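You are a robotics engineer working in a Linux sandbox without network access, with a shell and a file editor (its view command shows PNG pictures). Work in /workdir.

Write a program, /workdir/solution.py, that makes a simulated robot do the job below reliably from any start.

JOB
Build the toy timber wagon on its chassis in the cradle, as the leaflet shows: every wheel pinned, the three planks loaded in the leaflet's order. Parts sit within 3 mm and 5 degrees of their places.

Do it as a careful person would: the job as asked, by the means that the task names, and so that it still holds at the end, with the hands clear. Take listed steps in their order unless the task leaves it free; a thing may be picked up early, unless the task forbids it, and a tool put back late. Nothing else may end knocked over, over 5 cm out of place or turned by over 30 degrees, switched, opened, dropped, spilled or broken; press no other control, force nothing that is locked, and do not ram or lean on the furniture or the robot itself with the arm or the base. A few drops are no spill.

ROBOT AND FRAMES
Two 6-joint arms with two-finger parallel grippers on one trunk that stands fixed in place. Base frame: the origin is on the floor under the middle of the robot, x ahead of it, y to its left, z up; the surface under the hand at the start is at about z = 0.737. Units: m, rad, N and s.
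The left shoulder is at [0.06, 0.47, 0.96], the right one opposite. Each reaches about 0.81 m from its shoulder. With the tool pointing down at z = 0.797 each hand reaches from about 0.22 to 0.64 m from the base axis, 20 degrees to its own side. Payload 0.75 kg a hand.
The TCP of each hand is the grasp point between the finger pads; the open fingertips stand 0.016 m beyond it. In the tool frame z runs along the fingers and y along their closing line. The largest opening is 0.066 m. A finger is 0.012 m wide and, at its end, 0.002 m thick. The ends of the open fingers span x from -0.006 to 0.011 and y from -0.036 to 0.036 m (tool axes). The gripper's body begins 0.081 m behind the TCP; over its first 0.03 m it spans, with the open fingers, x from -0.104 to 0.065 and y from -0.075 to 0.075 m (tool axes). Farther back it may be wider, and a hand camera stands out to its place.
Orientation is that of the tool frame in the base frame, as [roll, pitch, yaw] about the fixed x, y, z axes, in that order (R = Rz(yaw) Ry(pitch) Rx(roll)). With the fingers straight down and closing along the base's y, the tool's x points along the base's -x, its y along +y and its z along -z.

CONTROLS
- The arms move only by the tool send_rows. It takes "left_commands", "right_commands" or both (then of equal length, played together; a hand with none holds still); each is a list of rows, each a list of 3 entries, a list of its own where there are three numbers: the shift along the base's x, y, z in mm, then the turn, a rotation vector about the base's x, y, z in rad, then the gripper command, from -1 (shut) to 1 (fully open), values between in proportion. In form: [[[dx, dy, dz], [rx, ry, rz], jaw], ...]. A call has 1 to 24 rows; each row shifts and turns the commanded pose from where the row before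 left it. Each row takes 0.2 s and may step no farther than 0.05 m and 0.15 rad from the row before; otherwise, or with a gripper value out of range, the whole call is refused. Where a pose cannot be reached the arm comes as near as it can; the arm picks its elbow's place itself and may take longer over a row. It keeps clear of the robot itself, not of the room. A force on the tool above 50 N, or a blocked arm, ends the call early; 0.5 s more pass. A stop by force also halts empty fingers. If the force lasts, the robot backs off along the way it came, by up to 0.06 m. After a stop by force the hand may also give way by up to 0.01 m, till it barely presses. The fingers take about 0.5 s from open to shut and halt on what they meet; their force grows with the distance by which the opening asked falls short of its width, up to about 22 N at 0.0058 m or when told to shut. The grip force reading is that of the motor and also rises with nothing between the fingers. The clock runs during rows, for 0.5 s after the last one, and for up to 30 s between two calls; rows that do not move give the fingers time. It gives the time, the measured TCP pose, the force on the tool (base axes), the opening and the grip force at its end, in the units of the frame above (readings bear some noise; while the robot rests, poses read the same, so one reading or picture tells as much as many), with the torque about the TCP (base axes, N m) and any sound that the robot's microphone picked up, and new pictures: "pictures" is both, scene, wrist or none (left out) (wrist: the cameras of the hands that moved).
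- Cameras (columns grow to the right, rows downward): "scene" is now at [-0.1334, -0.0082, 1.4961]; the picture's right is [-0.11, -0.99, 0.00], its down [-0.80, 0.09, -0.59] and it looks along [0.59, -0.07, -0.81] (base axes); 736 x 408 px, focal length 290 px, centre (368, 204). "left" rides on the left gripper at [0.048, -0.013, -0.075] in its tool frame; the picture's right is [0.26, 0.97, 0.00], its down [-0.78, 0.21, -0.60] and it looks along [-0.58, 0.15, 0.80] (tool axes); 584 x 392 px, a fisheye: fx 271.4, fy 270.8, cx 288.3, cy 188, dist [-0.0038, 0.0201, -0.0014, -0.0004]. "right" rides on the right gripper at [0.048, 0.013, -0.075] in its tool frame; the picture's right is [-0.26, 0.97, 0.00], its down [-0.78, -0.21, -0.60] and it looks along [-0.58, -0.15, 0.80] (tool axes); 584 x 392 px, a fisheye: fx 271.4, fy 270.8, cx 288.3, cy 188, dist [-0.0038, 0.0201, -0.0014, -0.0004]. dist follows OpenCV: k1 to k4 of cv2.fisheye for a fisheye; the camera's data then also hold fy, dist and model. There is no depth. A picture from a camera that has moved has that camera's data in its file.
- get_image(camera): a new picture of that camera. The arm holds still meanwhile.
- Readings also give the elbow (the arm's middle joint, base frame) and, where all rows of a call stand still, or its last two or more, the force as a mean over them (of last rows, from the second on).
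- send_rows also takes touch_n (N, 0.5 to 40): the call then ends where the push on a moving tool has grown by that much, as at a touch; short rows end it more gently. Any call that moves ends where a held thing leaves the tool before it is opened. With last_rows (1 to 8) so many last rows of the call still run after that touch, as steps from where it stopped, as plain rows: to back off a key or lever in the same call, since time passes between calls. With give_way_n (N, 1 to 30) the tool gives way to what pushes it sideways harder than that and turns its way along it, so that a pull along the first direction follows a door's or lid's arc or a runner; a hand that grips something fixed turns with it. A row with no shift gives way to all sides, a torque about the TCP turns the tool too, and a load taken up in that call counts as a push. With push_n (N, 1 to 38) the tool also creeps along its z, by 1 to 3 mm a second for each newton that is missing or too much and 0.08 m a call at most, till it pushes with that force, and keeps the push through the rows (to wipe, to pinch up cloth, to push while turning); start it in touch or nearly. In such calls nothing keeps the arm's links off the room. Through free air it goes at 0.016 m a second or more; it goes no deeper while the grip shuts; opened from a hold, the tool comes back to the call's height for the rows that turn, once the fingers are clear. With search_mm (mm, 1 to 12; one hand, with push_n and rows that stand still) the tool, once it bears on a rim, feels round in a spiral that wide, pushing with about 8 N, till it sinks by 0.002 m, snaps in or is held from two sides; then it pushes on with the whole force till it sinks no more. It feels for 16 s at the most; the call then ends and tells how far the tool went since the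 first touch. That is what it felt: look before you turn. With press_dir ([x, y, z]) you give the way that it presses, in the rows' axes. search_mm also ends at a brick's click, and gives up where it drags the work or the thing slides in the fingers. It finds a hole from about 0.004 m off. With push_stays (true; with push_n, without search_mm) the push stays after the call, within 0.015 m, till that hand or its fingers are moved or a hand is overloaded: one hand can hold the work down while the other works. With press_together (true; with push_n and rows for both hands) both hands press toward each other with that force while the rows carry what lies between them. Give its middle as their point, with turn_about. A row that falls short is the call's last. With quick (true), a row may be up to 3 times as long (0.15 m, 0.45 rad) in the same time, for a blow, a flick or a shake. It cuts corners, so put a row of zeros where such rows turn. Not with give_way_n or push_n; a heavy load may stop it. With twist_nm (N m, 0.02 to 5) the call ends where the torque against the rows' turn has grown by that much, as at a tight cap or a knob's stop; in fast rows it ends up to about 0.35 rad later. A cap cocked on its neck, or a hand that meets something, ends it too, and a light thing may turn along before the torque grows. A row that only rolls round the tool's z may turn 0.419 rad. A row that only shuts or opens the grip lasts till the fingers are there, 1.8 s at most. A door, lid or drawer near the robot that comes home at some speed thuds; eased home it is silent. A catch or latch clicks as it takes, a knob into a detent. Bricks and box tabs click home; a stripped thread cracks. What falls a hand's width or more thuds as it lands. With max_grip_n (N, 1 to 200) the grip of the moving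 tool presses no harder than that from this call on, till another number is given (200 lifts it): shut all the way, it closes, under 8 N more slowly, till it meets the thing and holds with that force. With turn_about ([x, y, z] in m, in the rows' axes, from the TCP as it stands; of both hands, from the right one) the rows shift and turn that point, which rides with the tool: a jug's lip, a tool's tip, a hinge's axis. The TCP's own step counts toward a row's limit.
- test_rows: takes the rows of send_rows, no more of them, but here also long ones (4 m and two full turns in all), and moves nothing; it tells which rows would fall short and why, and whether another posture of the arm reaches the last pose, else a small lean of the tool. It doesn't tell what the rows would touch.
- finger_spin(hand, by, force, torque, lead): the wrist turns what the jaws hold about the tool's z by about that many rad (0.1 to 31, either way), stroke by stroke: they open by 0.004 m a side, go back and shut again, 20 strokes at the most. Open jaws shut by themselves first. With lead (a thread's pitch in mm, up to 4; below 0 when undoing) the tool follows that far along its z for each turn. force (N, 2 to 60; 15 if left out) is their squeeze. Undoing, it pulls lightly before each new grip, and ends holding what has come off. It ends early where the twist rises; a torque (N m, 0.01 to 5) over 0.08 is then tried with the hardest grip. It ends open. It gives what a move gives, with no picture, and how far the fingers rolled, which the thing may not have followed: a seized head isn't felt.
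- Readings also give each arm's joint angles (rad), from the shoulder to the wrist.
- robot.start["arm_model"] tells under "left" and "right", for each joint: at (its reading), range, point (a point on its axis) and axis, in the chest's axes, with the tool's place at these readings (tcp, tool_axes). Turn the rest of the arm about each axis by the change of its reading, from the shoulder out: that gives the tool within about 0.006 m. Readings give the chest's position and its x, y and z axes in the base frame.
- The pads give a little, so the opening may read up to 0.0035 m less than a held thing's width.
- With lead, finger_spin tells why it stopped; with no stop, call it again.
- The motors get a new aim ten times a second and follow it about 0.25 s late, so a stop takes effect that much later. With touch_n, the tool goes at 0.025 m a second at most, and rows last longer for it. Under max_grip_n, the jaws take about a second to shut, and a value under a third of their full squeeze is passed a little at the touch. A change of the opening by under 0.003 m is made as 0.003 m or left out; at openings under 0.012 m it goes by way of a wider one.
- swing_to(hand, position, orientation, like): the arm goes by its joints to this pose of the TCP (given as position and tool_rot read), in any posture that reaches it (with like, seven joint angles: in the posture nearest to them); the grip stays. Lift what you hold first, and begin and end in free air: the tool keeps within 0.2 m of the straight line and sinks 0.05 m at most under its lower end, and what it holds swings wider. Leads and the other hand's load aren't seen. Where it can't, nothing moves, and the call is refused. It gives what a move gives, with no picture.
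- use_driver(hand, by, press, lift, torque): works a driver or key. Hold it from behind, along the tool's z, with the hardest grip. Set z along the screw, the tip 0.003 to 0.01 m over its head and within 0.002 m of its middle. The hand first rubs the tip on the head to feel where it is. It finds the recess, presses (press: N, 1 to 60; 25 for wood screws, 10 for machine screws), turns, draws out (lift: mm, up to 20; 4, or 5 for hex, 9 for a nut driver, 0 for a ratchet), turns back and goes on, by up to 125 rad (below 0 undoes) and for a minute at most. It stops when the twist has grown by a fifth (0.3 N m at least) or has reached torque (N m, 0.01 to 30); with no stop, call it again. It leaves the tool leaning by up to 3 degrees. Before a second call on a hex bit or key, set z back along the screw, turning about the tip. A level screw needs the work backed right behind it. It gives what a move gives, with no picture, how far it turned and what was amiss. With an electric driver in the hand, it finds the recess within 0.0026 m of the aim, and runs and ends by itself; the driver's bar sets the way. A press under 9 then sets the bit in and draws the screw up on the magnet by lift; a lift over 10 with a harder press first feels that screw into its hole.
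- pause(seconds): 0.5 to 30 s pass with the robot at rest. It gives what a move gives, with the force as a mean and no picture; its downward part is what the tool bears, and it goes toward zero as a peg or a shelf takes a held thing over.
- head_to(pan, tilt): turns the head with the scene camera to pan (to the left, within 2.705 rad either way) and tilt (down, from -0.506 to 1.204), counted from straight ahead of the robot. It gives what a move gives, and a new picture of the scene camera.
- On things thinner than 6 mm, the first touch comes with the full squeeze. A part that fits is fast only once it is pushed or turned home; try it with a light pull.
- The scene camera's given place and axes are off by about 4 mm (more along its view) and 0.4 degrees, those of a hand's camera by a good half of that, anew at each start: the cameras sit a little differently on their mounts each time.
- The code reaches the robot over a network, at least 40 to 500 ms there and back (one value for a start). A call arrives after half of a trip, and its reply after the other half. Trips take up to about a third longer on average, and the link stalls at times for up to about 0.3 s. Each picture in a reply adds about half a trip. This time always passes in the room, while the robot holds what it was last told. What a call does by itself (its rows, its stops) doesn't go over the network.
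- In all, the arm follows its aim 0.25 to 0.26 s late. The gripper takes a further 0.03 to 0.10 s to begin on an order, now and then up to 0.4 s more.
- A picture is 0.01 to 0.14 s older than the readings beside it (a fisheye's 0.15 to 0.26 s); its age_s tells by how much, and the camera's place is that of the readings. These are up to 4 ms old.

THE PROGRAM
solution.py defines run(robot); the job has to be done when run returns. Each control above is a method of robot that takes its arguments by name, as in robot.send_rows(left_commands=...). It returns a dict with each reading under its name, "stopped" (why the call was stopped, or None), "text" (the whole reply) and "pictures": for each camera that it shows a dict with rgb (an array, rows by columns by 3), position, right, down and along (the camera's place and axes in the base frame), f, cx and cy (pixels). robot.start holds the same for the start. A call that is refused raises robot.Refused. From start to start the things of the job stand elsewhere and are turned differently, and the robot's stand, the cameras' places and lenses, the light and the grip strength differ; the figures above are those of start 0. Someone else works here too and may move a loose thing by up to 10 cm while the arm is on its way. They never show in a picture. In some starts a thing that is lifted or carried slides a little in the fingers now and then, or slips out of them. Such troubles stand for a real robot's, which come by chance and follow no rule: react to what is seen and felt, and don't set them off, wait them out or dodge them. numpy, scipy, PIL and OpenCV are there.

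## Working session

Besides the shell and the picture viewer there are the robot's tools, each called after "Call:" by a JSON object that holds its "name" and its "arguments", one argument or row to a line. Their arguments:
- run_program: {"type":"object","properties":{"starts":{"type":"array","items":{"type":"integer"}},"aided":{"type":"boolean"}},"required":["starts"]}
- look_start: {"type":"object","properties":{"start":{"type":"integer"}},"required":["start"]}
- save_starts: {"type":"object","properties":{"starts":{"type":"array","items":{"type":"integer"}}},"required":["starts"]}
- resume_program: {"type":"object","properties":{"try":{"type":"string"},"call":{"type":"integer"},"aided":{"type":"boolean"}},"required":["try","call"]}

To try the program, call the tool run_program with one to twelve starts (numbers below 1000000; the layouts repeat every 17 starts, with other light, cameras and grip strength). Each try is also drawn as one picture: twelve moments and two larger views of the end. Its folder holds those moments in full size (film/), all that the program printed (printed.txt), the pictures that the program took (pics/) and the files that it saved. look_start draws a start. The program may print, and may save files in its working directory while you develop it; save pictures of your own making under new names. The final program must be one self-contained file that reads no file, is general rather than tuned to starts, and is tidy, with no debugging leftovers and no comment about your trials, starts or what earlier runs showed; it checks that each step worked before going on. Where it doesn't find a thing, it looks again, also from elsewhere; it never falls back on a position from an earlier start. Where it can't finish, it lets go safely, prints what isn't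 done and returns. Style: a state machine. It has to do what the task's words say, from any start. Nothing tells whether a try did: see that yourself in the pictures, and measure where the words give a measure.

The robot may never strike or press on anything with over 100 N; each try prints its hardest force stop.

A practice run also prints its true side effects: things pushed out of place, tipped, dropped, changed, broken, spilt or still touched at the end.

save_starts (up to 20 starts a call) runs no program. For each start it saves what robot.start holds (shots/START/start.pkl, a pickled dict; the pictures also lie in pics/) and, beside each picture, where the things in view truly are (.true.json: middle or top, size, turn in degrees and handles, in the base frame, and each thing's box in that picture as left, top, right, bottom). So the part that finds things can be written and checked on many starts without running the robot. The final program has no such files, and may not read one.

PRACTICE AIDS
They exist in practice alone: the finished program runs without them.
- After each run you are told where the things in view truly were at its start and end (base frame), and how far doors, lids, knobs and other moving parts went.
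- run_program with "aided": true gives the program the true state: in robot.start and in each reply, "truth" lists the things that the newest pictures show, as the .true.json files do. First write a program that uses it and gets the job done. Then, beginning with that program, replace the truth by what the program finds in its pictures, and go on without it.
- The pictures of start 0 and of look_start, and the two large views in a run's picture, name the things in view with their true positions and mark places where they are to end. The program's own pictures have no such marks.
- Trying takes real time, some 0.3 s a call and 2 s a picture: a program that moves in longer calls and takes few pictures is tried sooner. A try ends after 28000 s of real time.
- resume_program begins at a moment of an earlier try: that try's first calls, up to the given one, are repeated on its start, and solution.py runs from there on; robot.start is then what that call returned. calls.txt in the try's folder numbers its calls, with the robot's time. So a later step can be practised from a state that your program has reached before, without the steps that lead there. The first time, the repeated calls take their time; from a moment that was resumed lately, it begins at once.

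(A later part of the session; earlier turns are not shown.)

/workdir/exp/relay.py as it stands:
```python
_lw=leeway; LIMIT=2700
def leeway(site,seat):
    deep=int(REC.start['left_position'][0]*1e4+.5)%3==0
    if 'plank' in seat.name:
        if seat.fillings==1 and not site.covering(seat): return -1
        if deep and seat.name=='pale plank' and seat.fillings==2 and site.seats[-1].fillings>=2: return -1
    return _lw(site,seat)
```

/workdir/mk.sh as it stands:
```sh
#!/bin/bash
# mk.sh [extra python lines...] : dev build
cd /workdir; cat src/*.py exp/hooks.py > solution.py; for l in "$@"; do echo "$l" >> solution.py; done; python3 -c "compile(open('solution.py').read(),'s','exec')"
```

```bash
cd /workdir && grep -v "mv " /tmp/fake/5_3/dev.txt | grep -n "dark plank" | head -5; grep -v "mv " /tmp/fake/5_3/dev.txt | awk '/dark plank \[/ && /->/ {f=1} f' | cut -c1-200 | head -90; cat fake.py
```

```text
3:28    stand dark plank 1.00/896 [-0.  -0.   0.1] [-0.1  0.1  0. ]
279:387    !! ['FAKE move dark plank [[-0.0, -0.0, -1.0], [192.4, -89.6, -5.8]]'] {'stopped': None}
379:498    dark plank [-48.4 280.3  13.6] -> dark plank left cost 0.66 grip 9 risk 0 open 56 toolz [-2.6 -0.  -9.7]
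380:503 ## SETBACK the dark plank is not where it was
389:513    ident dark plank 1 0.85 [79.8 61.9 88.1] tilt 74 
498    dark plank [-48.4 280.3  13.6] -> dark plank left cost 0.66 grip 9 risk 0 open 56 toolz [-2.6 -0.  -9.7]
503 ## SETBACK the dark plank is not where it was
503 == recover clock 1048 cpu 131 board [-95.8 -33.8  -0.2]
503 == choose clock 1048 cpu 131 board [-95.8 -33.8  -0.2]
503 == search clock 1048 cpu 131 board [-95.8 -33.8  -0.2]
505    look_at [-48.4 280.3   0. ] 0.90/506
507    look_at [-130.  325.    0.] 0.98/570
509    look_at [ 60. 325.   0.] 0.95/425
511    look_at [-130.  195.    0.] 0.96/1019
513    look_at [ 60. 195.   0.] 0.95/640
513    ident dark plank 1 0.85 [79.8 61.9 88.1] tilt 74 
515    look_at [79.8 61.9 88.1] 0.97/910
517    look_at [79.8 61.9 88.1] 0.98/991
519    look_at [-130.  455.    0.] 0.86/209
521    look_at [ 60. 455.   0.] 0.87/215
523    look_at [-130.   65.    0.] 0.97/1154
525    look_at [60. 65.  0.] 0.98/1038
525    ident dark plank 1 0.88 [191.7 -89.5  -5.8] tilt 0 
525    ident dark plank 1 0.88 [191.7 -89.4  -5.7] tilt 0 
529    look_at [191.7 -89.4  -5.7] 0.96/324
531    look_at [191.7 -89.4  -5.7] 0.97/308
531    ident dark plank 2 0.95 [192.3 -89.9  -5.7] tilt 0 
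531 == choose clock 1111 cpu 142 board [-95.8 -33.8  -0.2]
531 ## SETBACK no way was found to fit the dark plank
531 == recover clock 1111 cpu 142 board [-95.8 -33.8  -0.2]
531 == look_around clock 1111 cpu 142 board [-95.8 -33.8  -0.2]
533    look_at [192.3 -89.9  -5.7] 1.00/384
537    look_at [-48.3 356.1  13.5] 0.95/460
539    look_at [103.4 261.   13.6] 1.00/315
543    look_at [ 28.6 -55.9  71.3] 0.98/924
543    seat front right wheel 1 1.00/162 0.0 [-0.  -0.  -0.   0.  -0.1 -0. ] True 
543    seat rear right wheel 1 0.99/146 0.1 [-0.  -0.  -0.1 -0.   0.1 -0. ] True 
543    seat rear right linchpin 1 1.00/38 0.1 [ 0.1 -0.1  0.   0.3  0.4  0. ] True 
543    seat front right linchpin 1 1.00/48 0.4 [ 0.1 -0.   0.4  0.1  0.1 -0. ] True 
543    seat rear bolster 1 0.99/91 0.1 [ 0.  -0.1 -0.1 -0.   0.  -0. ] True 
543    seat front bolster 1 1.00/75 0.1 [ 0.  -0.1  0.   0.  -0.  -0.1] True 
543    seat rear left stake 1 0.94/32 0.1 [ 0.   0.   0.1 -0.   0.  -0. ] True 
543    seat rear right stake 1 0.97/34 0.1 [-0.3 -0.1 -2.9  0.3 -0.6  0. ] True 
543    seat front left stake 1 0.00/0 nan [ 0.3  0.1 -0.5 -0.4  0.5  0. ] True 
543    seat front right stake 1 1.00/6 nan [ 0.1  0.  -0.2 -0.1  0.2  0. ] True 
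547    look_at [ 7.  73.4 61.2] 0.97/1036
547    seat front left wheel 1 0.99/151 0.0 [ 0. -0.  0.  0.  0. -0.] True 
547    seat rear left wheel 1 0.99/143 0.0 [-0.   0.  -0.1  0.1  0.  -0. ] True 
547    seat rear left linchpin 1 1.00/48 0.1 [ 0.2 -0.1 -0.2  0.1  0.8 -0. ] True 
547    seat front left linchpin 1 1.00/45 0.6 [ 0.   0.1  0.6 -0.3  0.1  0. ] True 
547    seat front left stake 2 1.00/34 0.0 [ 0.1  0.  -0.1 -0.1  0.   0. ] True 
547    seat front right stake 2 1.00/6 nan [ 0.1  0.  -0.2 -0.1  0.2  0. ] True 
551    look_at [-36.7 -57.5  99.4] 0.98/1035
551    seat front right stake 3 1.00/66 0.0 [ 0.2  0.1 -0.4 -0.2  0.4 -0. ] True 
551 == choose clock 1168 cpu 147 board [-95.8 -33.8  -0.2]
551 ## SETBACK no way was found to fit the dark plank
551 == recover clock 1168 cpu 147 board [-95.8 -33.8  -0.2]
551 == choose clock 1168 cpu 147 board [-95.8 -33.8  -0.2]
551 ## SETBACK no way was found to fit the dark plank
551 == recover clock 1168 cpu 147 board [-95.8 -33.8  -0.2]
551 == look_around clock 1168 cpu 147 board [-95.8 -33.8  -0.2]
553    look_at [192.2 -89.8  -5.6] 1.00/383
557    look_at [-48.3 356.2  13.5] 0.96/450
559    look_at [103.4 261.1  13.5] 1.00/316
563    look_at [ 28.9 -56.   71.1] 0.98/916
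563    seat front right wheel 1 1.00/162 0.0 [ 0.  -0.  -0.  -0.   0.1  0. ] True 
563    seat rear right wheel 1 0.99/147 0.0 [-0. -0. -0. -0. -0.  0.] True 
563    seat rear right linchpin 1 0.99/42 0.1 [ 0.2 -0.  -0.2  0.2  0.7  0. ] True 
563    seat front right linchpin 1 1.00/48 0.2 [ 0.1  0.   0.2 -0.1  0.3  0. ] True 
563    seat rear bolster 1 0.99/89 0.1 [ 0.  -0.1 -0.1  0.   0.  -0. ] True 
563    seat front bolster 1 1.00/76 0.1 [ 0.  -0.   0.1  0.   0.  -0. ] True 
563    seat rear left stake 1 0.96/33 0.2 [ 0.  -0.   0.2 -0.   0.   0. ] True 
563    seat rear right stake 1 0.98/35 0.1 [-0.2 -0.1 -3.2  0.2 -0.5  0. ] True 
563    seat front left stake 1 0.00/0 nan [ 0.1  0.  -0.1 -0.1  0.   0. ] True 
563    seat front right stake 1 1.00/6 nan [ 0.2  0.1 -0.4 -0.2  0.4 -0. ] True 
567    look_at [ 7.1 73.3 61.3] 0.98/1042
567    seat front left wheel 1 0.99/154 0.0 [ 0. -0.  0. -0.  0.  0.] True 
567    seat rear left wheel 1 0.99/144 0.0 [ 0.   0.  -0.1  0.   0.1 -0. ] True 
567    seat rear left linchpin 1 1.00/48 0.1 [ 0.1  0.  -0.1 -0.1  0.4 -0. ] True 
567    seat front left linchpin 1 1.00/45 0.4 [ 0.   0.   0.4 -0.1  0.1  0. ] True 
567    seat front left stake 2 1.00/34 0.1 [ 0.   0.1 -0.4 -0.1 -0.1  0. ] True 
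567    seat front right stake 2 1.00/6 nan [ 0.2  0.1 -0.4 -0.2  0.4 -0. ] True 
571    look_at [-36.6 -57.5  99.1] 0.99/1038
571    seat front right stake 3 1.00/67 0.0 [ 0.1  0.1 -0.3 -0.2  0.3 -0. ] True 
571 == choose clock 1225 cpu 152 board [-95.8 -33.8  -0.2]
571 ## SETBACK no way was found to fit the dark plank
571 == recover clock 1225 cpu 152 board [-95.8 -33.8  -0.2]
571 == choose clock 1225 cpu 152 board [-95.8 -33.8  -0.2]
571 ## SETBACK no way was found to fit the dark plank
571 == recover clock 1225 cpu 153 board [-95.8 -33.8  -0.2]
571 == look_around clock 1225 cpu 153 board [-95.8 -33.8  -0.2]
573    look_at [192.3 -89.7  -5.7] 1.00/383
577    look_at [-48.3 356.2  13.5] 0.96/461
579    look_at [103.4 261.   13.5] 1.00/316
583    look_at [ 29. -56.  71.] 0.99/921
# fake.py layout seed [pdrop] [pmove] : runs solution.py on a crude offline stand-in (logic test only); output in /tmp/fake/L_S
import sys,os,pickle,glob,time
os.environ['OMP_NUM_THREADS']=os.environ['OPENBLAS_NUM_THREADS']='1'
src=open(os.environ.get('SOL','/workdir/solution.py')).read(); ARGS=sys.argv[1:]
d='/tmp/fake/'+'_'.join(ARGS[:2]); os.makedirs(d,exist_ok=True); os.chdir(d)
exec(compile(src,'solution.py','exec')); cv2.setNumThreads(1)
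class U(pickle.Unpickler):
    def persistent_load(s,i): return None if i=='REC' else globals()[i]
def truth_of(layout):
    for d in sorted(glob.glob('/workdir/data/logs/01[4-9]*')+glob.glob('/workdir/data/logs/02*'))[::-1]:
        if int(d.split('start')[1])%17==layout:
            for f in sorted(glob.glob(d+'/ck*.pkl'))[:1]:
                s=U(open(f,'rb')).load()[0].site
                return s
class Fake:
    class Refused(Exception): pass
    def __init__(s,layout,seed,pdrop=0,pmove=0):
        s.rng=np.random.default_rng(int(seed)); s.pdrop,s.pmove=pdrop,pmove; s.S=pickle.load(open('/workdir/shots/0/start.pkl','rb')); t=truth_of(int(layout))
        s.w=Site(t.frame,t.scale)
        for p,o in zip(s.w.parts,t.parts):
            if p.pose is None: s.fall(p,o.pose if o.pose is not None else pose((0,-120,0)),o.pose is None)
        s.ch={h:Chain(s.S['arm_model'][h],s.S['chest position']) for h in('left','right')}; s.q={h:c.read(s.S,h) for h,c in s.ch.items()}
        s.cmd={h:s.ch[h].forward(s.q[h]) for h in s.ch}; s.mount={h:inv(s.cmd[h])@View(s.S['pictures'][h]).told for h in s.ch}
        s.gap=dict.fromkeys(s.ch,66.); s.held=dict.fromkeys(s.ch); s.clock=0; s.start=s.S; s.A={h:Arm(s,h,s.w) for h in s.ch}
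    def tool(s,h): return inv(s.w.frame)@s.ch[h].forward(s.q[h])
    def fall(s,p,T,wild=False):
        k=p.kind; p.pose=None
        for seat in s.w.seats:
            if seat.kind is k and (s.w.entered(seat,T,3) or s.w.entered(seat,pose(s.w.home(seat)[:3,2]*6)@T,4)): p.pose=s.w.home(seat)@pose(Z*max(s.w.offset(seat,T)[1],0)*('wheel' in k.name)); return
        for b in k.berths:
            if k.apart(T,b)<8: p.pose=b; return
        ground,allr=Relief([s.w.jig]+s.w.room(),2,(0,)),Relief(s.w.scene(*[s.w.chassis][wild:]),2,(0,))
        for i in range(300):
            C=[r@t for r in k.rests[:None if not wild else 1+3*(k.name=='bolster')] for t in k.turns]; r=C[s.rng.integers(len(C))] if wild else max(C,key=lambda r:r[2,:3]@T[2,:3])
            P=pose(T[:3,3]*(1,1,0)+np.r_[s.rng.normal(0,i*1.0+1e-3,2),0])@turn(Z,s.rng.uniform(0,360) if wild else rotvec(T@inv(r))[2]/DEG)@r; H=apply(P,k.hull); g=H[:,2]-allr.above(H)[:,0]
            if np.ptp(g)<.5 and -13<g.max()<1:
                p.pose=pose(g.max()*Z)@P
                if hasattr(s,'clock'): print('FAKE fell',k.name,p.pose[:3,3].round(),p.pose[:3,2].round(2),flush=True)
                return
        print('FAKE: part gone',k.name)
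    def step(s,h,jaw):
        q=s.ch[h].inverse(s.cmd[h])[0]; sag,fr=s.A[h].burden(s.q[h]); q=q-sag; s.q[h]=np.clip(s.q[h],q-fr,q+fr); T=s.tool(h); H=s.held[h]
        if H and H[0] is not s.w.jig: H[0].pose=T@H[1]
        if H and jaw>s.gap[h]+.5:
            s.held[h]=None
            if H[0] is not s.w.jig: s.fall(H[0],H[0].pose)
        elif H: return
        if jaw<s.gap[h]-.01:
            for b in s.w.known(s.w.chassis):
                d=[min(cast(apply(T,(x,k*s.gap[h]/2,z)),-k*T[None,:3,1],[Body('',b.solids[b is s.w.jig:],b.pose)])[0][0] for x in(-1,3.8,8.6) for z in(15.5,12,8)) for k in(1,-1)] if b is s.w.jig or norm(b.pose[:3,3]-T[:3,3])<90 else [np.inf]
                if s.gap[h]-sum(d)>jaw:
                    s.gap[h]-=sum(d)+1; s.held[h]=(b,pose((d[0]-d[1])/2*Y)@inv(T)@b.pose); return
        s.gap[h]=jaw
    def reply(s,**k):
        r=dict(clock=s.clock,stopped=None,text='',pictures={})
        for h,c in s.ch.items():
            T=c.forward(s.q[h]); r.update({h+'_joint angles':np.insert(s.q[h]*c.signs,2,0).tolist(),h+'_position':(T[:3,3]/1000).tolist(),h+'_tool_rot':Rotation.from_matrix(T[:3,:3]).as_euler('xyz').tolist(),h+'_finger_gap':s.gap[h]/1000,h+'_ft_force':[0,0,0]})
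        return dict(r,**k)
    def send_rows(s,**k):
        R={h:k[h+'_commands'] for h in s.ch if h+'_commands' in k}; n=len(next(iter(R.values()))); assert 1<=n<=24; s.clock+=.2*n+.8
        for i in range(n):
            both=all(H and H[0] is s.w.jig for H in s.held.values()); a=np.array([s.tool(h)[:3,3] for h in s.ch])
            for h in R:
                d,r,j=R[h][i]; assert norm(np.array(d,float))<=50 and norm(np.array(r,float))<=.15 and abs(j)<=1
                s.cmd[h]=pose(s.cmd[h][:3,3]+d,rot(r)@s.cmd[h][:3,:3]); s.step(h,(j+1)*33)
            if both:
                b=np.array([s.tool(h)[:3,3] for h in s.ch]); M=pose((b-a).mean(0)*(1,1,0))@about(a.mean(0),rot(np.cross(unit(a[1]-a[0]),unit(b[1]-b[0]))[2]*Z)); s.w.frame=s.w.frame@M
                for p in s.w.loose():
                    if apply(p.pose,p.kind.hull)[:,2].min()<-5: p.pose=inv(M)@p.pose
        for h,H in s.held.items():
            if H and H[0] is not s.w.jig and n>5 and s.rng.random()<s.pdrop:
                s.fall(H[0],H[0].pose,True); s.held[h]=None; s.gap[h]=0; return s.reply(stopped='dropped',text='FAKE drop %s %s'%(H[0].name,H[0].pose is not None and H[0].pose[:3,2:].T.round(1).tolist()))
        if s.rng.random()<s.pmove:
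            L=[p for p in s.w.loose() if abs(p.pose[1,3])>90 and all(not H or H[0] is not p for H in s.held.values())]
            if L: p=L[s.rng.integers(len(L))]; s.fall(p,pose(np.r_[s.rng.uniform(-60,60,2),0])@p.pose,True); return s.reply(text='FAKE move %s %s'%(p.name,p.pose is not None and p.pose[:3,2:].T.round(1).tolist()))
        return s.reply()
    def swing_to(s,hand,position,orientation,like):
        s.cmd[hand]=pose(np.array(position)*1000,Rotation.from_euler('xyz',orientation).as_matrix()); s.step(hand,s.gap[hand]); s.step(hand,s.gap[hand]); return s.reply()
    def head_to(s,**k): return s.get_image('scene')
    def get_image(s,camera):
        p=dict(s.S['pictures'][camera]); v=View(p); B=s.w.scene(); s.clock+=.5
        if camera!='scene':
            T=s.ch[camera].forward(s.q[camera])@s.mount[camera]; p.update(position=T[:3,3]/1000,right=T[:3,0],down=T[:3,1],along=T[:3,2]); v.told=T
            B=B+[Body('h',finger_solids(s.gap[camera])+palm_solids(s.gap[camera]),s.tool(camera))]
        v.pose=inv(s.w.frame)@v.told; px=np.moveaxis(np.indices(v.rgb.shape[:2])[::-1],0,-1).reshape(-1,2)*1.
        out=[cast(v.pose[:3,3],v.rays(c),B)[1:3] for c in np.array_split(px,8)]; paint,n=map(np.concatenate,zip(*out))
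        im=(np.float32(list(COLOURS.values()))[paint]*np.exp(.55*(np.maximum(n[:,2:],0)-1)+.08*n[:,1:2])).reshape(v.rgb.shape)
        p['rgb']=np.uint8(np.clip(cv2.GaussianBlur(im,(0,0),.7)+s.rng.normal(0,2,im.shape),0,255)); return s.reply(pictures={camera:p})
F=Fake(*map(float,ARGS)); t0=time.time(); run(F)
for p in F.w.parts:
    if p.pose is None or not any(p.kind is s.kind and s.kind.apart(p.pose,F.w.home(s))<3 for s in F.w.seats): print('  loose',p.name,p.pose is not None and (p.pose[:3,3].round(),p.pose[:3,2].round(2)))
print(ARGS,'FAKE seated',sum(any(p.kind is s.kind and p.pose is not None and s.kind.apart(p.pose,F.w.home(s))<3 for p in F.w.parts) for s in F.w.seats),'board',way_to(F.w,F.w.first_frame).round(),'%.0fs'%(time.time()-t0))
```

```bash
cd /workdir && (timeout 570 python fake.py 5 4 0 0 2>&1 | tail -15); grep -v "mv " /tmp/fake/5_4/dev.txt | grep -E "plank \[.*->|SETBACK" | cut -c1-200
```

```text
FAKE fell linchpin [-130.   50.    5.] [-0.7 -0.7  0. ]
FAKE fell bolster [-130.  122.   10.] [0. 0. 1.]
FAKE fell linchpin [-114. -118.    5.] [-0.7  0.7  0. ]
FAKE fell linchpin [-114. -118.    5.] [-0.7  0.7  0. ]
Setback: the dark plank is not home
Setback: the pale plank is not home
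Setback: the reddish plank is not home
The wagon is built.
seated 17 calls 815 clock 1856 cpu 205
['5', '4', '0', '0'] FAKE seated 17 board 6.0 204s
499    dark plank [-48.4 280.3  13.6] -> dark plank left cost 0.64 grip 9 risk 0 open 56 toolz [-2.6 -0.  -9.7]
548 ## SETBACK the dark plank is not home
548    dark plank [29.1  0.  88.9] -> dark plank left cost 1.25 grip 7 risk 0 open 56 toolz [ 2.6 -0.  -9.7]
567    pale plank [-48.3 356.2  13.5] -> pale plank left cost 0.57 grip 13 risk 0 open 56 toolz [-5.  -0.  -8.7]
613 ## SETBACK the pale plank is not home
613    pale plank [ 29.2   0.  100.5] -> pale plank left cost 1.02 grip 9 risk 0 open 56 toolz [ 2.6 -0.  -9.7]
633    reddish plank [103.4 261.   13.6] -> reddish plank left cost 0.61 grip 13 risk 0 open 56 toolz [ 0.  -5.  -8.7]
680 ## SETBACK the reddish plank is not home
680    reddish plank [ 29.2   0.1 112. ] -> reddish plank left cost 0.80 grip 15 risk 0 open 56 toolz [ 5.  -0.  -8.7]
716    reddish plank [ 29.4   0.3 111.9] -> None left cost 1.06 grip 11 risk 0 open 56 toolz [ 2.6 -0.  -9.7]
736    pale plank [ 29.2   0.1 100.4] -> pale plank left cost 1.38 grip 7 risk 0 open 56 toolz [ 2.6 -0.  -9.7]
754    reddish plank [-48.3 356.4  13.4] -> reddish plank left cost 0.73 grip 9 risk 0 open 56 toolz [-2.6 -0.  -9.7]
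```

```bash
cd /workdir && ./mk.sh "$(cat exp/relay.py)"
```

```text
(no output)
```

Call:
{"name": "run_program", "arguments": {
  "starts": [243,260,261,262,263,265,266,267],
  "aided": true
}}

```text
start 243: the program ran to its end; ended at 1699 s after 757 calls; force stops 0; side effects: none; picture: runs/043_start243/film.png
truly, at the start (base frame, m): small wheel middle [0.429, 0.262, 0.786], turned 0.0 degrees; linchpin middle [0.424, -0.308, 0.763], turned -48.0 degrees; small wheel middle [0.428, -0.134, 0.786], turned 0.0 degrees; linchpin middle [0.372, -0.317, 0.763], turned 124.0 degrees; large wheel middle [0.526, 0.262, 0.794], turned 0.0 degrees; linchpin middle [0.336, 0.013, 0.764], turned -132.0 degrees; large wheel middle [0.525, -0.134, 0.794], turned 0.0 degrees; linchpin middle [0.594, -0.113, 0.763], turned -160.0 degrees; wagon bolster middle [0.5, 0.206, 0.767], turned 161.0 degrees; wagon bolster middle [0.362, -0.236, 0.767], turned 56.0 degrees; wagon stake middle [0.413, -0.264, 0.797], turned -90.0 degrees; wagon stake middle [0.457, -0.264, 0.797], turned -90.0 degrees; wagon stake middle [0.5, -0.264, 0.797], turned -90.0 degrees; wagon stake middle [0.544, -0.264, 0.797], turned -90.0 degrees; dark toy plank middle [0.478, 0.344, 0.771], turned -90.0 degrees; pale toy plank middle [0.478, 0.419, 0.771], turned -90.0 degrees
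truly, at the end (base frame, m): small wheel middle [0.487, 0.118, 0.787], turned -1.0 degrees; linchpin middle [0.486, -0.012, 0.793], turned -179.0 degrees; small wheel middle [0.486, 0.009, 0.787], turned -1.0 degrees; large wheel middle [0.618, 0.116, 0.795], turned 0.0 degrees; linchpin middle [0.617, -0.013, 0.801], turned -57.0 degrees; large wheel middle [0.617, 0.008, 0.795], turned -1.0 degrees; linchpin middle [0.487, 0.138, 0.793], turned 100.0 degrees; wagon bolster middle [0.618, 0.062, 0.83], turned 89.0 degrees; wagon bolster middle [0.486, 0.063, 0.83], turned -89.0 degrees; wagon stake middle [0.486, 0.034, 0.857], turned -11.0 degrees; wagon stake middle [0.486, 0.091, 0.856], turned -108.0 degrees; wagon stake middle [0.617, 0.033, 0.857], turned 58.0 degrees; wagon stake middle [0.618, 0.09, 0.856], turned -149.0 degrees; dark toy plank middle [0.551, 0.061, 0.846], turned 89.0 degrees; pale toy plank middle [0.552, 0.06, 0.857], turned 90.0 degrees; reddish toy plank middle [0.552, 0.061, 0.869], turned 90.0 degrees
Setback: the dark plank is not home
Setback: the pale plank is not home
Setback: the reddish plank is not home
true 17 worst [('pale plank', 2.5), ('front right stake', 1.7)] tilt 4
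The wagon is built.
seated 17 calls 757 clock 1698 cpu 161

start 260: the program ran to its end; ended at 1756 s after 763 calls; force stops 0; side effects: none; picture: runs/043_start260/film.png
truly, at the start (base frame, m): small wheel middle [0.429, 0.262, 0.786], turned 0.0 degrees; linchpin middle [0.424, -0.308, 0.763], turned -48.0 degrees; small wheel middle [0.428, -0.134, 0.786], turned 0.0 degrees; linchpin middle [0.372, -0.317, 0.763], turned 124.0 degrees; large wheel middle [0.526, 0.262, 0.794], turned 0.0 degrees; linchpin middle [0.336, 0.013, 0.764], turned -132.0 degrees; large wheel middle [0.525, -0.134, 0.794], turned 0.0 degrees; linchpin middle [0.594, -0.113, 0.763], turned -160.0 degrees; wagon bolster middle [0.5, 0.206, 0.767], turned 161.0 degrees; wagon bolster middle [0.362, -0.236, 0.767], turned 56.0 degrees; wagon stake middle [0.413, -0.264, 0.797], turned -90.0 degrees; wagon stake middle [0.457, -0.264, 0.797], turned -90.0 degrees; wagon stake middle [0.5, -0.264, 0.797], turned -90.0 degrees; wagon stake middle [0.544, -0.264, 0.797], turned -90.0 degrees; dark toy plank middle [0.478, 0.344, 0.771], turned -90.0 degrees; pale toy plank middle [0.478, 0.419, 0.771], turned -90.0 degrees
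truly, at the end (base frame, m): small wheel middle [0.49, 0.119, 0.787], turned 180.0 degrees; linchpin middle [0.489, -0.011, 0.793], turned 139.0 degrees; small wheel middle [0.489, 0.009, 0.787], turned 0.0 degrees; large wheel middle [0.621, 0.118, 0.795], turned 0.0 degrees; linchpin middle [0.621, -0.012, 0.801], turned -81.0 degrees; large wheel middle [0.62, 0.009, 0.795], turned 0.0 degrees; linchpin middle [0.49, 0.14, 0.793], turned 61.0 degrees; wagon bolster middle [0.621, 0.064, 0.83], turned 89.0 degrees; wagon bolster middle [0.49, 0.064, 0.83], turned -91.0 degrees; wagon stake middle [0.489, 0.036, 0.856], turned -18.0 degrees; wagon stake middle [0.49, 0.092, 0.856], turned -7.0 degrees; wagon stake middle [0.62, 0.036, 0.856], turned 65.0 degrees; wagon stake middle [0.622, 0.091, 0.856], turned 30.0 degrees; dark toy plank middle [0.555, 0.064, 0.846], turned 90.0 degrees; pale toy plank middle [0.556, 0.065, 0.857], turned 90.0 degrees; reddish toy plank middle [0.556, 0.063, 0.869], turned 89.0 degrees
Setback: stopped in row 7 (right hand): the held thing left the tool; the commanded pose is now the measured one
Setback: the dark plank is not home
Setback: the pale plank is not home
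Setback: the reddish plank is not home
true 17 worst [('reddish plank', 2.2), ('pale plank', 1.2)] tilt 4
The wagon is built.
seated 17 calls 763 clock 1756 cpu 162

start 261: the program ran to its end; ended at 1901 s after 841 calls; force stops 0; side effects: none; picture: runs/043_start261/film.png
truly, at the start (base frame, m): small wheel middle [0.373, 0.23, 0.781], turned 6.0 degrees; linchpin middle [0.617, -0.091, 0.758], turned 150.0 degrees; small wheel middle [0.413, -0.163, 0.781], turned 6.0 degrees; linchpin middle [0.321, -0.047, 0.758], turned 50.0 degrees; large wheel middle [0.469, 0.24, 0.789], turned 6.0 degrees; linchpin middle [0.41, -0.323, 0.758], turned -62.0 degrees; large wheel middle [0.509, -0.154, 0.789], turned 6.0 degrees; linchpin middle [0.444, -0.089, 0.758], turned -59.0 degrees; wagon bolster middle [0.412, 0.168, 0.762], turned 36.0 degrees; wagon bolster middle [0.383, -0.076, 0.762], turned 6.0 degrees; wagon stake middle [0.412, -0.294, 0.792], turned -84.0 degrees; wagon stake middle [0.455, -0.29, 0.792], turned -84.0 degrees; wagon stake middle [0.498, -0.286, 0.792], turned -84.0 degrees; wagon stake middle [0.541, -0.281, 0.792], turned -84.0 degrees; dark toy plank middle [0.413, 0.316, 0.766], turned -84.0 degrees; pale toy plank middle [0.405, 0.391, 0.766], turned -84.0 degrees
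truly, at the end (base frame, m): small wheel middle [0.447, 0.093, 0.783], turned 6.0 degrees; small wheel middle [0.458, -0.016, 0.783], turned 6.0 degrees; linchpin middle [0.46, -0.035, 0.788], turned 134.0 degrees; large wheel middle [0.577, 0.106, 0.79], turned 6.0 degrees; linchpin middle [0.445, 0.114, 0.788], turned -5.0 degrees; large wheel middle [0.588, -0.002, 0.79], turned 6.0 degrees; linchpin middle [0.59, -0.022, 0.796], turned -173.0 degrees; wagon bolster middle [0.583, 0.052, 0.826], turned -83.0 degrees; wagon bolster middle [0.452, 0.039, 0.826], turned 94.0 degrees; wagon stake middle [0.455, 0.011, 0.852], turned -118.0 degrees; wagon stake middle [0.45, 0.066, 0.852], turned -105.0 degrees; dark toy plank middle [0.518, 0.045, 0.841], turned 96.0 degrees; pale toy plank middle [0.518, 0.046, 0.852], turned 96.0 degrees; reddish toy plank middle [0.518, 0.044, 0.864], turned -85.0 degrees
Setback: the dark plank is not home
Setback: the pale plank is not home
Setback: the reddish plank is not home
true 16 worst [('rear left wheel', 1.4), ('front right stake', 1.3)] tilt 4
The wagon is built.
seated 17 calls 841 clock 1901 cpu 182

start 262: the program ran to its end; ended at 1730 s after 760 calls; force stops 0; side effects: none; picture: runs/043_start262/film.png
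truly, at the start (base frame, m): small wheel middle [0.419, 0.284, 0.788], turned 5.0 degrees; linchpin middle [0.471, -0.042, 0.764], turned 48.0 degrees; small wheel middle [0.454, -0.114, 0.788], turned 5.0 degrees; linchpin middle [0.425, -0.265, 0.764], turned -92.0 degrees; large wheel middle [0.516, 0.292, 0.795], turned 5.0 degrees; linchpin middle [0.689, -0.112, 0.764], turned -34.0 degrees; large wheel middle [0.551, -0.105, 0.795], turned 5.0 degrees; linchpin middle [0.411, -0.321, 0.764], turned -55.0 degrees; wagon bolster middle [0.384, 0.21, 0.768], turned -99.0 degrees; wagon bolster middle [0.394, -0.115, 0.768], turned -90.0 degrees; wagon stake middle [0.451, -0.246, 0.798], turned -85.0 degrees; wagon stake middle [0.494, -0.242, 0.798], turned -85.0 degrees; wagon stake middle [0.538, -0.239, 0.798], turned -85.0 degrees; wagon stake middle [0.582, -0.235, 0.798], turned -85.0 degrees; dark toy plank middle [0.46, 0.371, 0.772], turned -85.0 degrees; pale toy plank middle [0.454, 0.446, 0.772], turned -85.0 degrees
truly, at the end (base frame, m): small wheel middle [0.493, 0.146, 0.789], turned -176.0 degrees; linchpin middle [0.503, 0.015, 0.795], turned 126.0 degrees; small wheel middle [0.502, 0.035, 0.789], turned 4.0 degrees; linchpin middle [0.492, 0.167, 0.795], turned 41.0 degrees; large wheel middle [0.626, 0.156, 0.797], turned 5.0 degrees; linchpin middle [0.635, 0.025, 0.802], turned 160.0 degrees; large wheel middle [0.634, 0.046, 0.797], turned 4.0 degrees; wagon bolster middle [0.63, 0.101, 0.832], turned 96.0 degrees; wagon bolster middle [0.498, 0.091, 0.832], turned 93.0 degrees; wagon stake middle [0.499, 0.064, 0.858], turned -3.0 degrees; wagon stake middle [0.496, 0.119, 0.858], turned -110.0 degrees; wagon stake middle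 [0.633, 0.073, 0.858], turned -146.0 degrees; dark toy plank middle [0.563, 0.096, 0.848], turned 94.0 degrees; pale toy plank middle [0.564, 0.096, 0.859], turned 95.0 degrees; reddish toy plank middle [0.563, 0.097, 0.871], turned 94.0 degrees; plywood panel middle [0.593, -0.785, 0.819], turned -83.0 degrees
Setback: the dark plank is not home
Setback: the pale plank is not home
Setback: the reddish plank is not home
true 17 worst [('front right wheel', 1.9), ('rear right stake', 1.3)] tilt 4
The wagon is built.
seated 17 calls 760 clock 1730 cpu 159

start 263: the program ran to its end; ended at 2160 s after 933 calls; force stops 0; side effects: none; picture: runs/043_start263/film.png
truly, at the start (base frame, m): small wheel middle [0.494, 0.145, 0.78], turned -10.0 degrees; linchpin middle [0.342, -0.331, 0.758], turned 85.0 degrees; small wheel middle [0.428, -0.23, 0.78], turned -10.0 degrees; linchpin middle [0.463, -0.203, 0.758], turned 98.0 degrees; large wheel middle [0.586, 0.128, 0.788], turned -10.0 degrees; linchpin middle [0.379, -0.314, 0.758], turned -91.0 degrees; large wheel middle [0.519, -0.247, 0.788], turned -10.0 degrees; linchpin middle [0.371, -0.061, 0.759], turned 150.0 degrees; wagon bolster middle [0.362, -0.245, 0.762], turned 76.0 degrees; wagon bolster middle [0.495, -0.168, 0.762], turned 2.0 degrees; wagon stake middle [0.392, -0.352, 0.791], turned -100.0 degrees; wagon stake middle [0.433, -0.359, 0.791], turned -100.0 degrees; wagon stake middle [0.474, -0.366, 0.791], turned -100.0 degrees; wagon stake middle [0.516, -0.373, 0.791], turned -100.0 degrees; dark toy plank middle [0.554, 0.214, 0.766], turned -100.0 degrees; pale toy plank middle [0.566, 0.286, 0.766], turned -100.0 degrees
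truly, at the end (base frame, m): small wheel middle [0.527, -0.001, 0.781], turned -10.0 degrees; small wheel middle [0.509, -0.106, 0.781], turned -10.0 degrees; linchpin middle [0.63, -0.146, 0.794], turned 160.0 degrees; large wheel middle [0.651, -0.024, 0.789], turned -10.0 degrees; large wheel middle [0.634, -0.127, 0.789], turned -10.0 degrees; linchpin middle [0.505, -0.126, 0.787], turned -28.0 degrees; wagon bolster middle [0.518, -0.054, 0.823], turned -100.0 degrees; wagon bolster middle [0.642, -0.075, 0.823], turned -99.0 degrees; wagon stake middle [0.514, -0.08, 0.848], turned -41.0 degrees; wagon stake middle [0.522, -0.028, 0.848], turned -25.0 degrees; wagon stake middle [0.638, -0.101, 0.848], turned -17.0 degrees; dark toy plank middle [0.58, -0.065, 0.837], turned 80.0 degrees; pale toy plank middle [0.581, -0.066, 0.849], turned 80.0 degrees; reddish toy plank middle [0.582, -0.066, 0.86], turned 80.0 degrees
Setback: the linchpin does not show in the fingers
Setback: the dark plank is not home
Setback: the pale plank is not home
Setback: the reddish plank is not home
true 17 worst [('front left wheel', 1.7), ('front bolster', 1.1)] tilt 4
true 17 worst [('reddish plank', 1.7), ('pale plank', 1.7)] tilt 4
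The wagon is built.
seated 17 calls 933 clock 2160 cpu 195

start 265: the program ran to its end; ended at 2769 s after 1146 calls; force stops 0; side effects: none; picture: runs/043_start265/film.png
truly, at the start (base frame, m): small wheel middle [0.435, 0.127, 0.773], turned 3.0 degrees; small wheel middle [0.456, -0.269, 0.773], turned 3.0 degrees; linchpin middle [0.393, -0.363, 0.75], turned -99.0 degrees; large wheel middle [0.531, 0.132, 0.781], turned 3.0 degrees; linchpin middle [0.621, -0.268, 0.75], turned 6.0 degrees; large wheel middle [0.552, -0.264, 0.781], turned 3.0 degrees; linchpin middle [0.648, -0.455, 0.75], turned 65.0 degrees; wagon bolster middle [0.42, 0.051, 0.754], turned -7.0 degrees; wagon bolster middle [0.389, -0.227, 0.754], turned -80.0 degrees; wagon stake middle [0.448, -0.4, 0.784], turned -87.0 degrees; wagon stake middle [0.492, -0.398, 0.784], turned -87.0 degrees; wagon stake middle [0.535, -0.396, 0.784], turned -87.0 degrees; wagon stake middle [0.579, -0.393, 0.784], turned -87.0 degrees; dark toy plank middle [0.478, 0.212, 0.758], turned -87.0 degrees; pale toy plank middle [0.474, 0.287, 0.758], turned -87.0 degrees; reddish toy plank middle [0.631, 0.2, 0.758], turned 3.0 degrees
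truly, at the end (base frame, m): small wheel middle [0.4, 0.068, 0.774], turned -177.0 degrees; small wheel middle [0.407, -0.043, 0.774], turned 3.0 degrees; large wheel middle [0.532, 0.075, 0.782], turned 3.0 degrees; large wheel middle [0.538, -0.034, 0.782], turned 3.0 degrees; wagon bolster middle [0.535, 0.02, 0.817], turned -87.0 degrees; wagon bolster middle [0.404, 0.013, 0.817], turned 93.0 degrees; wagon stake middle [0.406, -0.016, 0.843], turned -143.0 degrees; wagon stake middle [0.402, 0.04, 0.843], turned -112.0 degrees; wagon stake middle [0.537, -0.009, 0.844], turned 82.0 degrees; wagon stake middle [0.533, 0.048, 0.843], turned -161.0 degrees; dark toy plank middle [0.469, 0.015, 0.833], turned 94.0 degrees; pale toy plank middle [0.473, 0.015, 0.844], turned 93.0 degrees; reddish toy plank middle [0.472, 0.013, 0.856], turned 93.0 degrees; ash egg cup middle [0.428, 0.779, 0.753], turned -87.0 degrees
Setback: the dark plank is not home
Setback: the pale plank is not home
Setback: the reddish plank is not home
true 17 worst [('front right wheel', 1.9), ('front left linchpin', 1.0)] tilt 4
Setback: stopped in row 6 (left hand): the held thing left the tool; the commanded pose is now the measured one
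Setback: the pale plank is not home
Setback: the pale plank is not home
seated 15 calls 1146 clock 2769 cpu 250

start 266: the program ran to its end; ended at 1768 s after 817 calls; force stops 0; side effects: none; picture: runs/043_start266/film.png
truly, at the start (base frame, m): small wheel middle [0.403, 0.15, 0.78], turned -171.0 degrees; linchpin middle [0.596, -0.334, 0.757], turned -175.0 degrees; small wheel middle [0.444, -0.245, 0.78], turned -171.0 degrees; linchpin middle [0.464, -0.447, 0.757], turned 78.0 degrees; large wheel middle [0.499, 0.16, 0.788], turned 6.0 degrees; linchpin middle [0.638, -0.268, 0.757], turned -135.0 degrees; large wheel middle [0.54, -0.235, 0.788], turned 6.0 degrees; linchpin middle [0.502, -0.421, 0.757], turned -69.0 degrees; wagon bolster middle [0.367, -0.255, 0.761], turned -93.0 degrees; wagon bolster middle [0.679, -0.217, 0.761], turned 112.0 degrees; wagon stake middle [0.443, -0.377, 0.791], turned -84.0 degrees; wagon stake middle [0.486, -0.372, 0.791], turned -84.0 degrees; wagon stake middle [0.529, -0.368, 0.791], turned -84.0 degrees; wagon stake middle [0.573, -0.363, 0.791], turned -84.0 degrees; dark toy plank middle [0.442, 0.237, 0.765], turned -84.0 degrees; pale toy plank middle [0.435, 0.312, 0.765], turned -84.0 degrees
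truly, at the end (base frame, m): small wheel middle [0.477, 0.012, 0.782], turned 6.0 degrees; linchpin middle [0.475, 0.032, 0.787], turned 17.0 degrees; small wheel middle [0.489, -0.097, 0.782], turned -174.0 degrees; large wheel middle [0.609, 0.025, 0.789], turned 6.0 degrees; linchpin middle [0.623, -0.104, 0.795], turned -127.0 degrees; large wheel middle [0.62, -0.083, 0.789], turned 6.0 degrees; linchpin middle [0.491, -0.118, 0.787], turned -111.0 degrees; wagon bolster middle [0.614, -0.029, 0.825], turned -84.0 degrees; wagon bolster middle [0.483, -0.042, 0.825], turned 96.0 degrees; wagon stake middle [0.486, -0.07, 0.851], turned -2.0 degrees; wagon stake middle [0.481, -0.015, 0.851], turned -96.0 degrees; wagon stake middle [0.617, -0.056, 0.851], turned 4.0 degrees; wagon stake middle [0.611, -0.001, 0.851], turned 27.0 degrees; dark toy plank middle [0.548, -0.035, 0.84], turned 96.0 degrees; pale toy plank middle [0.55, -0.036, 0.852], turned 96.0 degrees; reddish toy plank middle [0.55, -0.035, 0.864], turned 96.0 degrees
Setback: stopped in row 12 (right hand): the held thing left the tool; the commanded pose is now the measured one
Setback: the dark plank is not home
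Setback: the pale plank is not home
Setback: the reddish plank is not home
true 17 worst [('reddish plank', 1.4), ('pale plank', 1.2)] tilt 4
The wagon is built.
seated 17 calls 817 clock 1768 cpu 177

start 267: the program ran to its end; ended at 1722 s after 780 calls; force stops 0; side effects: none; picture: runs/043_start267/film.png
truly, at the start (base frame, m): small wheel middle [0.418, 0.246, 0.778], turned -171.0 degrees; linchpin middle [0.365, -0.1, 0.755], turned -5.0 degrees; small wheel middle [0.401, -0.141, 0.778], turned -171.0 degrees; linchpin middle [0.329, -0.193, 0.755], turned 95.0 degrees; large wheel middle [0.512, 0.242, 0.785], turned -3.0 degrees; linchpin middle [0.577, -0.318, 0.755], turned -45.0 degrees; large wheel middle [0.496, -0.145, 0.785], turned -3.0 degrees; linchpin middle [0.481, -0.342, 0.755], turned 56.0 degrees; wagon bolster middle [0.356, 0.138, 0.759], turned -56.0 degrees; wagon bolster middle [0.445, 0.194, 0.759], turned -174.0 degrees; wagon stake middle [0.381, -0.268, 0.788], turned -92.0 degrees; wagon stake middle [0.424, -0.27, 0.788], turned -92.0 degrees; wagon stake middle [0.466, -0.272, 0.788], turned -92.0 degrees; wagon stake middle [0.509, -0.274, 0.788], turned -92.0 degrees; dark toy plank middle [0.469, 0.325, 0.763], turned -92.0 degrees; pale toy plank middle [0.472, 0.398, 0.763], turned -92.0 degrees
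truly, at the end (base frame, m): small wheel middle [0.469, 0.102, 0.779], turned 177.0 degrees; linchpin middle [0.463, -0.025, 0.784], turned -137.0 degrees; small wheel middle [0.464, -0.004, 0.779], turned -3.0 degrees; linchpin middle [0.469, 0.123, 0.784], turned 87.0 degrees; large wheel middle [0.597, 0.096, 0.787], turned -3.0 degrees; large wheel middle [0.593, -0.01, 0.786], turned -3.0 degrees; linchpin middle [0.591, -0.031, 0.792], turned -166.0 degrees; wagon bolster middle [0.467, 0.049, 0.821], turned 86.0 degrees; wagon bolster middle [0.595, 0.043, 0.821], turned 89.0 degrees; wagon stake middle [0.594, 0.017, 0.846], turned -167.0 degrees; dark toy plank middle [0.53, 0.046, 0.836], turned 88.0 degrees; pale toy plank middle [0.531, 0.046, 0.847], turned 88.0 degrees; reddish toy plank middle [0.531, 0.047, 0.859], turned 88.0 degrees; plywood panel middle [0.45, -0.83, 0.811], turned 90.0 degrees
Setback: stopped in row 5 (left hand): the held thing left the tool; the commanded pose is now the measured one
Setback: the dark plank is not home
Setback: the pale plank is not home
Setback: the reddish plank is not home
true 17 worst [('reddish plank', 1.8), ('rear right stake', 1.6)] tilt 4
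The wagon is built.
seated 17 calls 780 clock 1722 cpu 171
```

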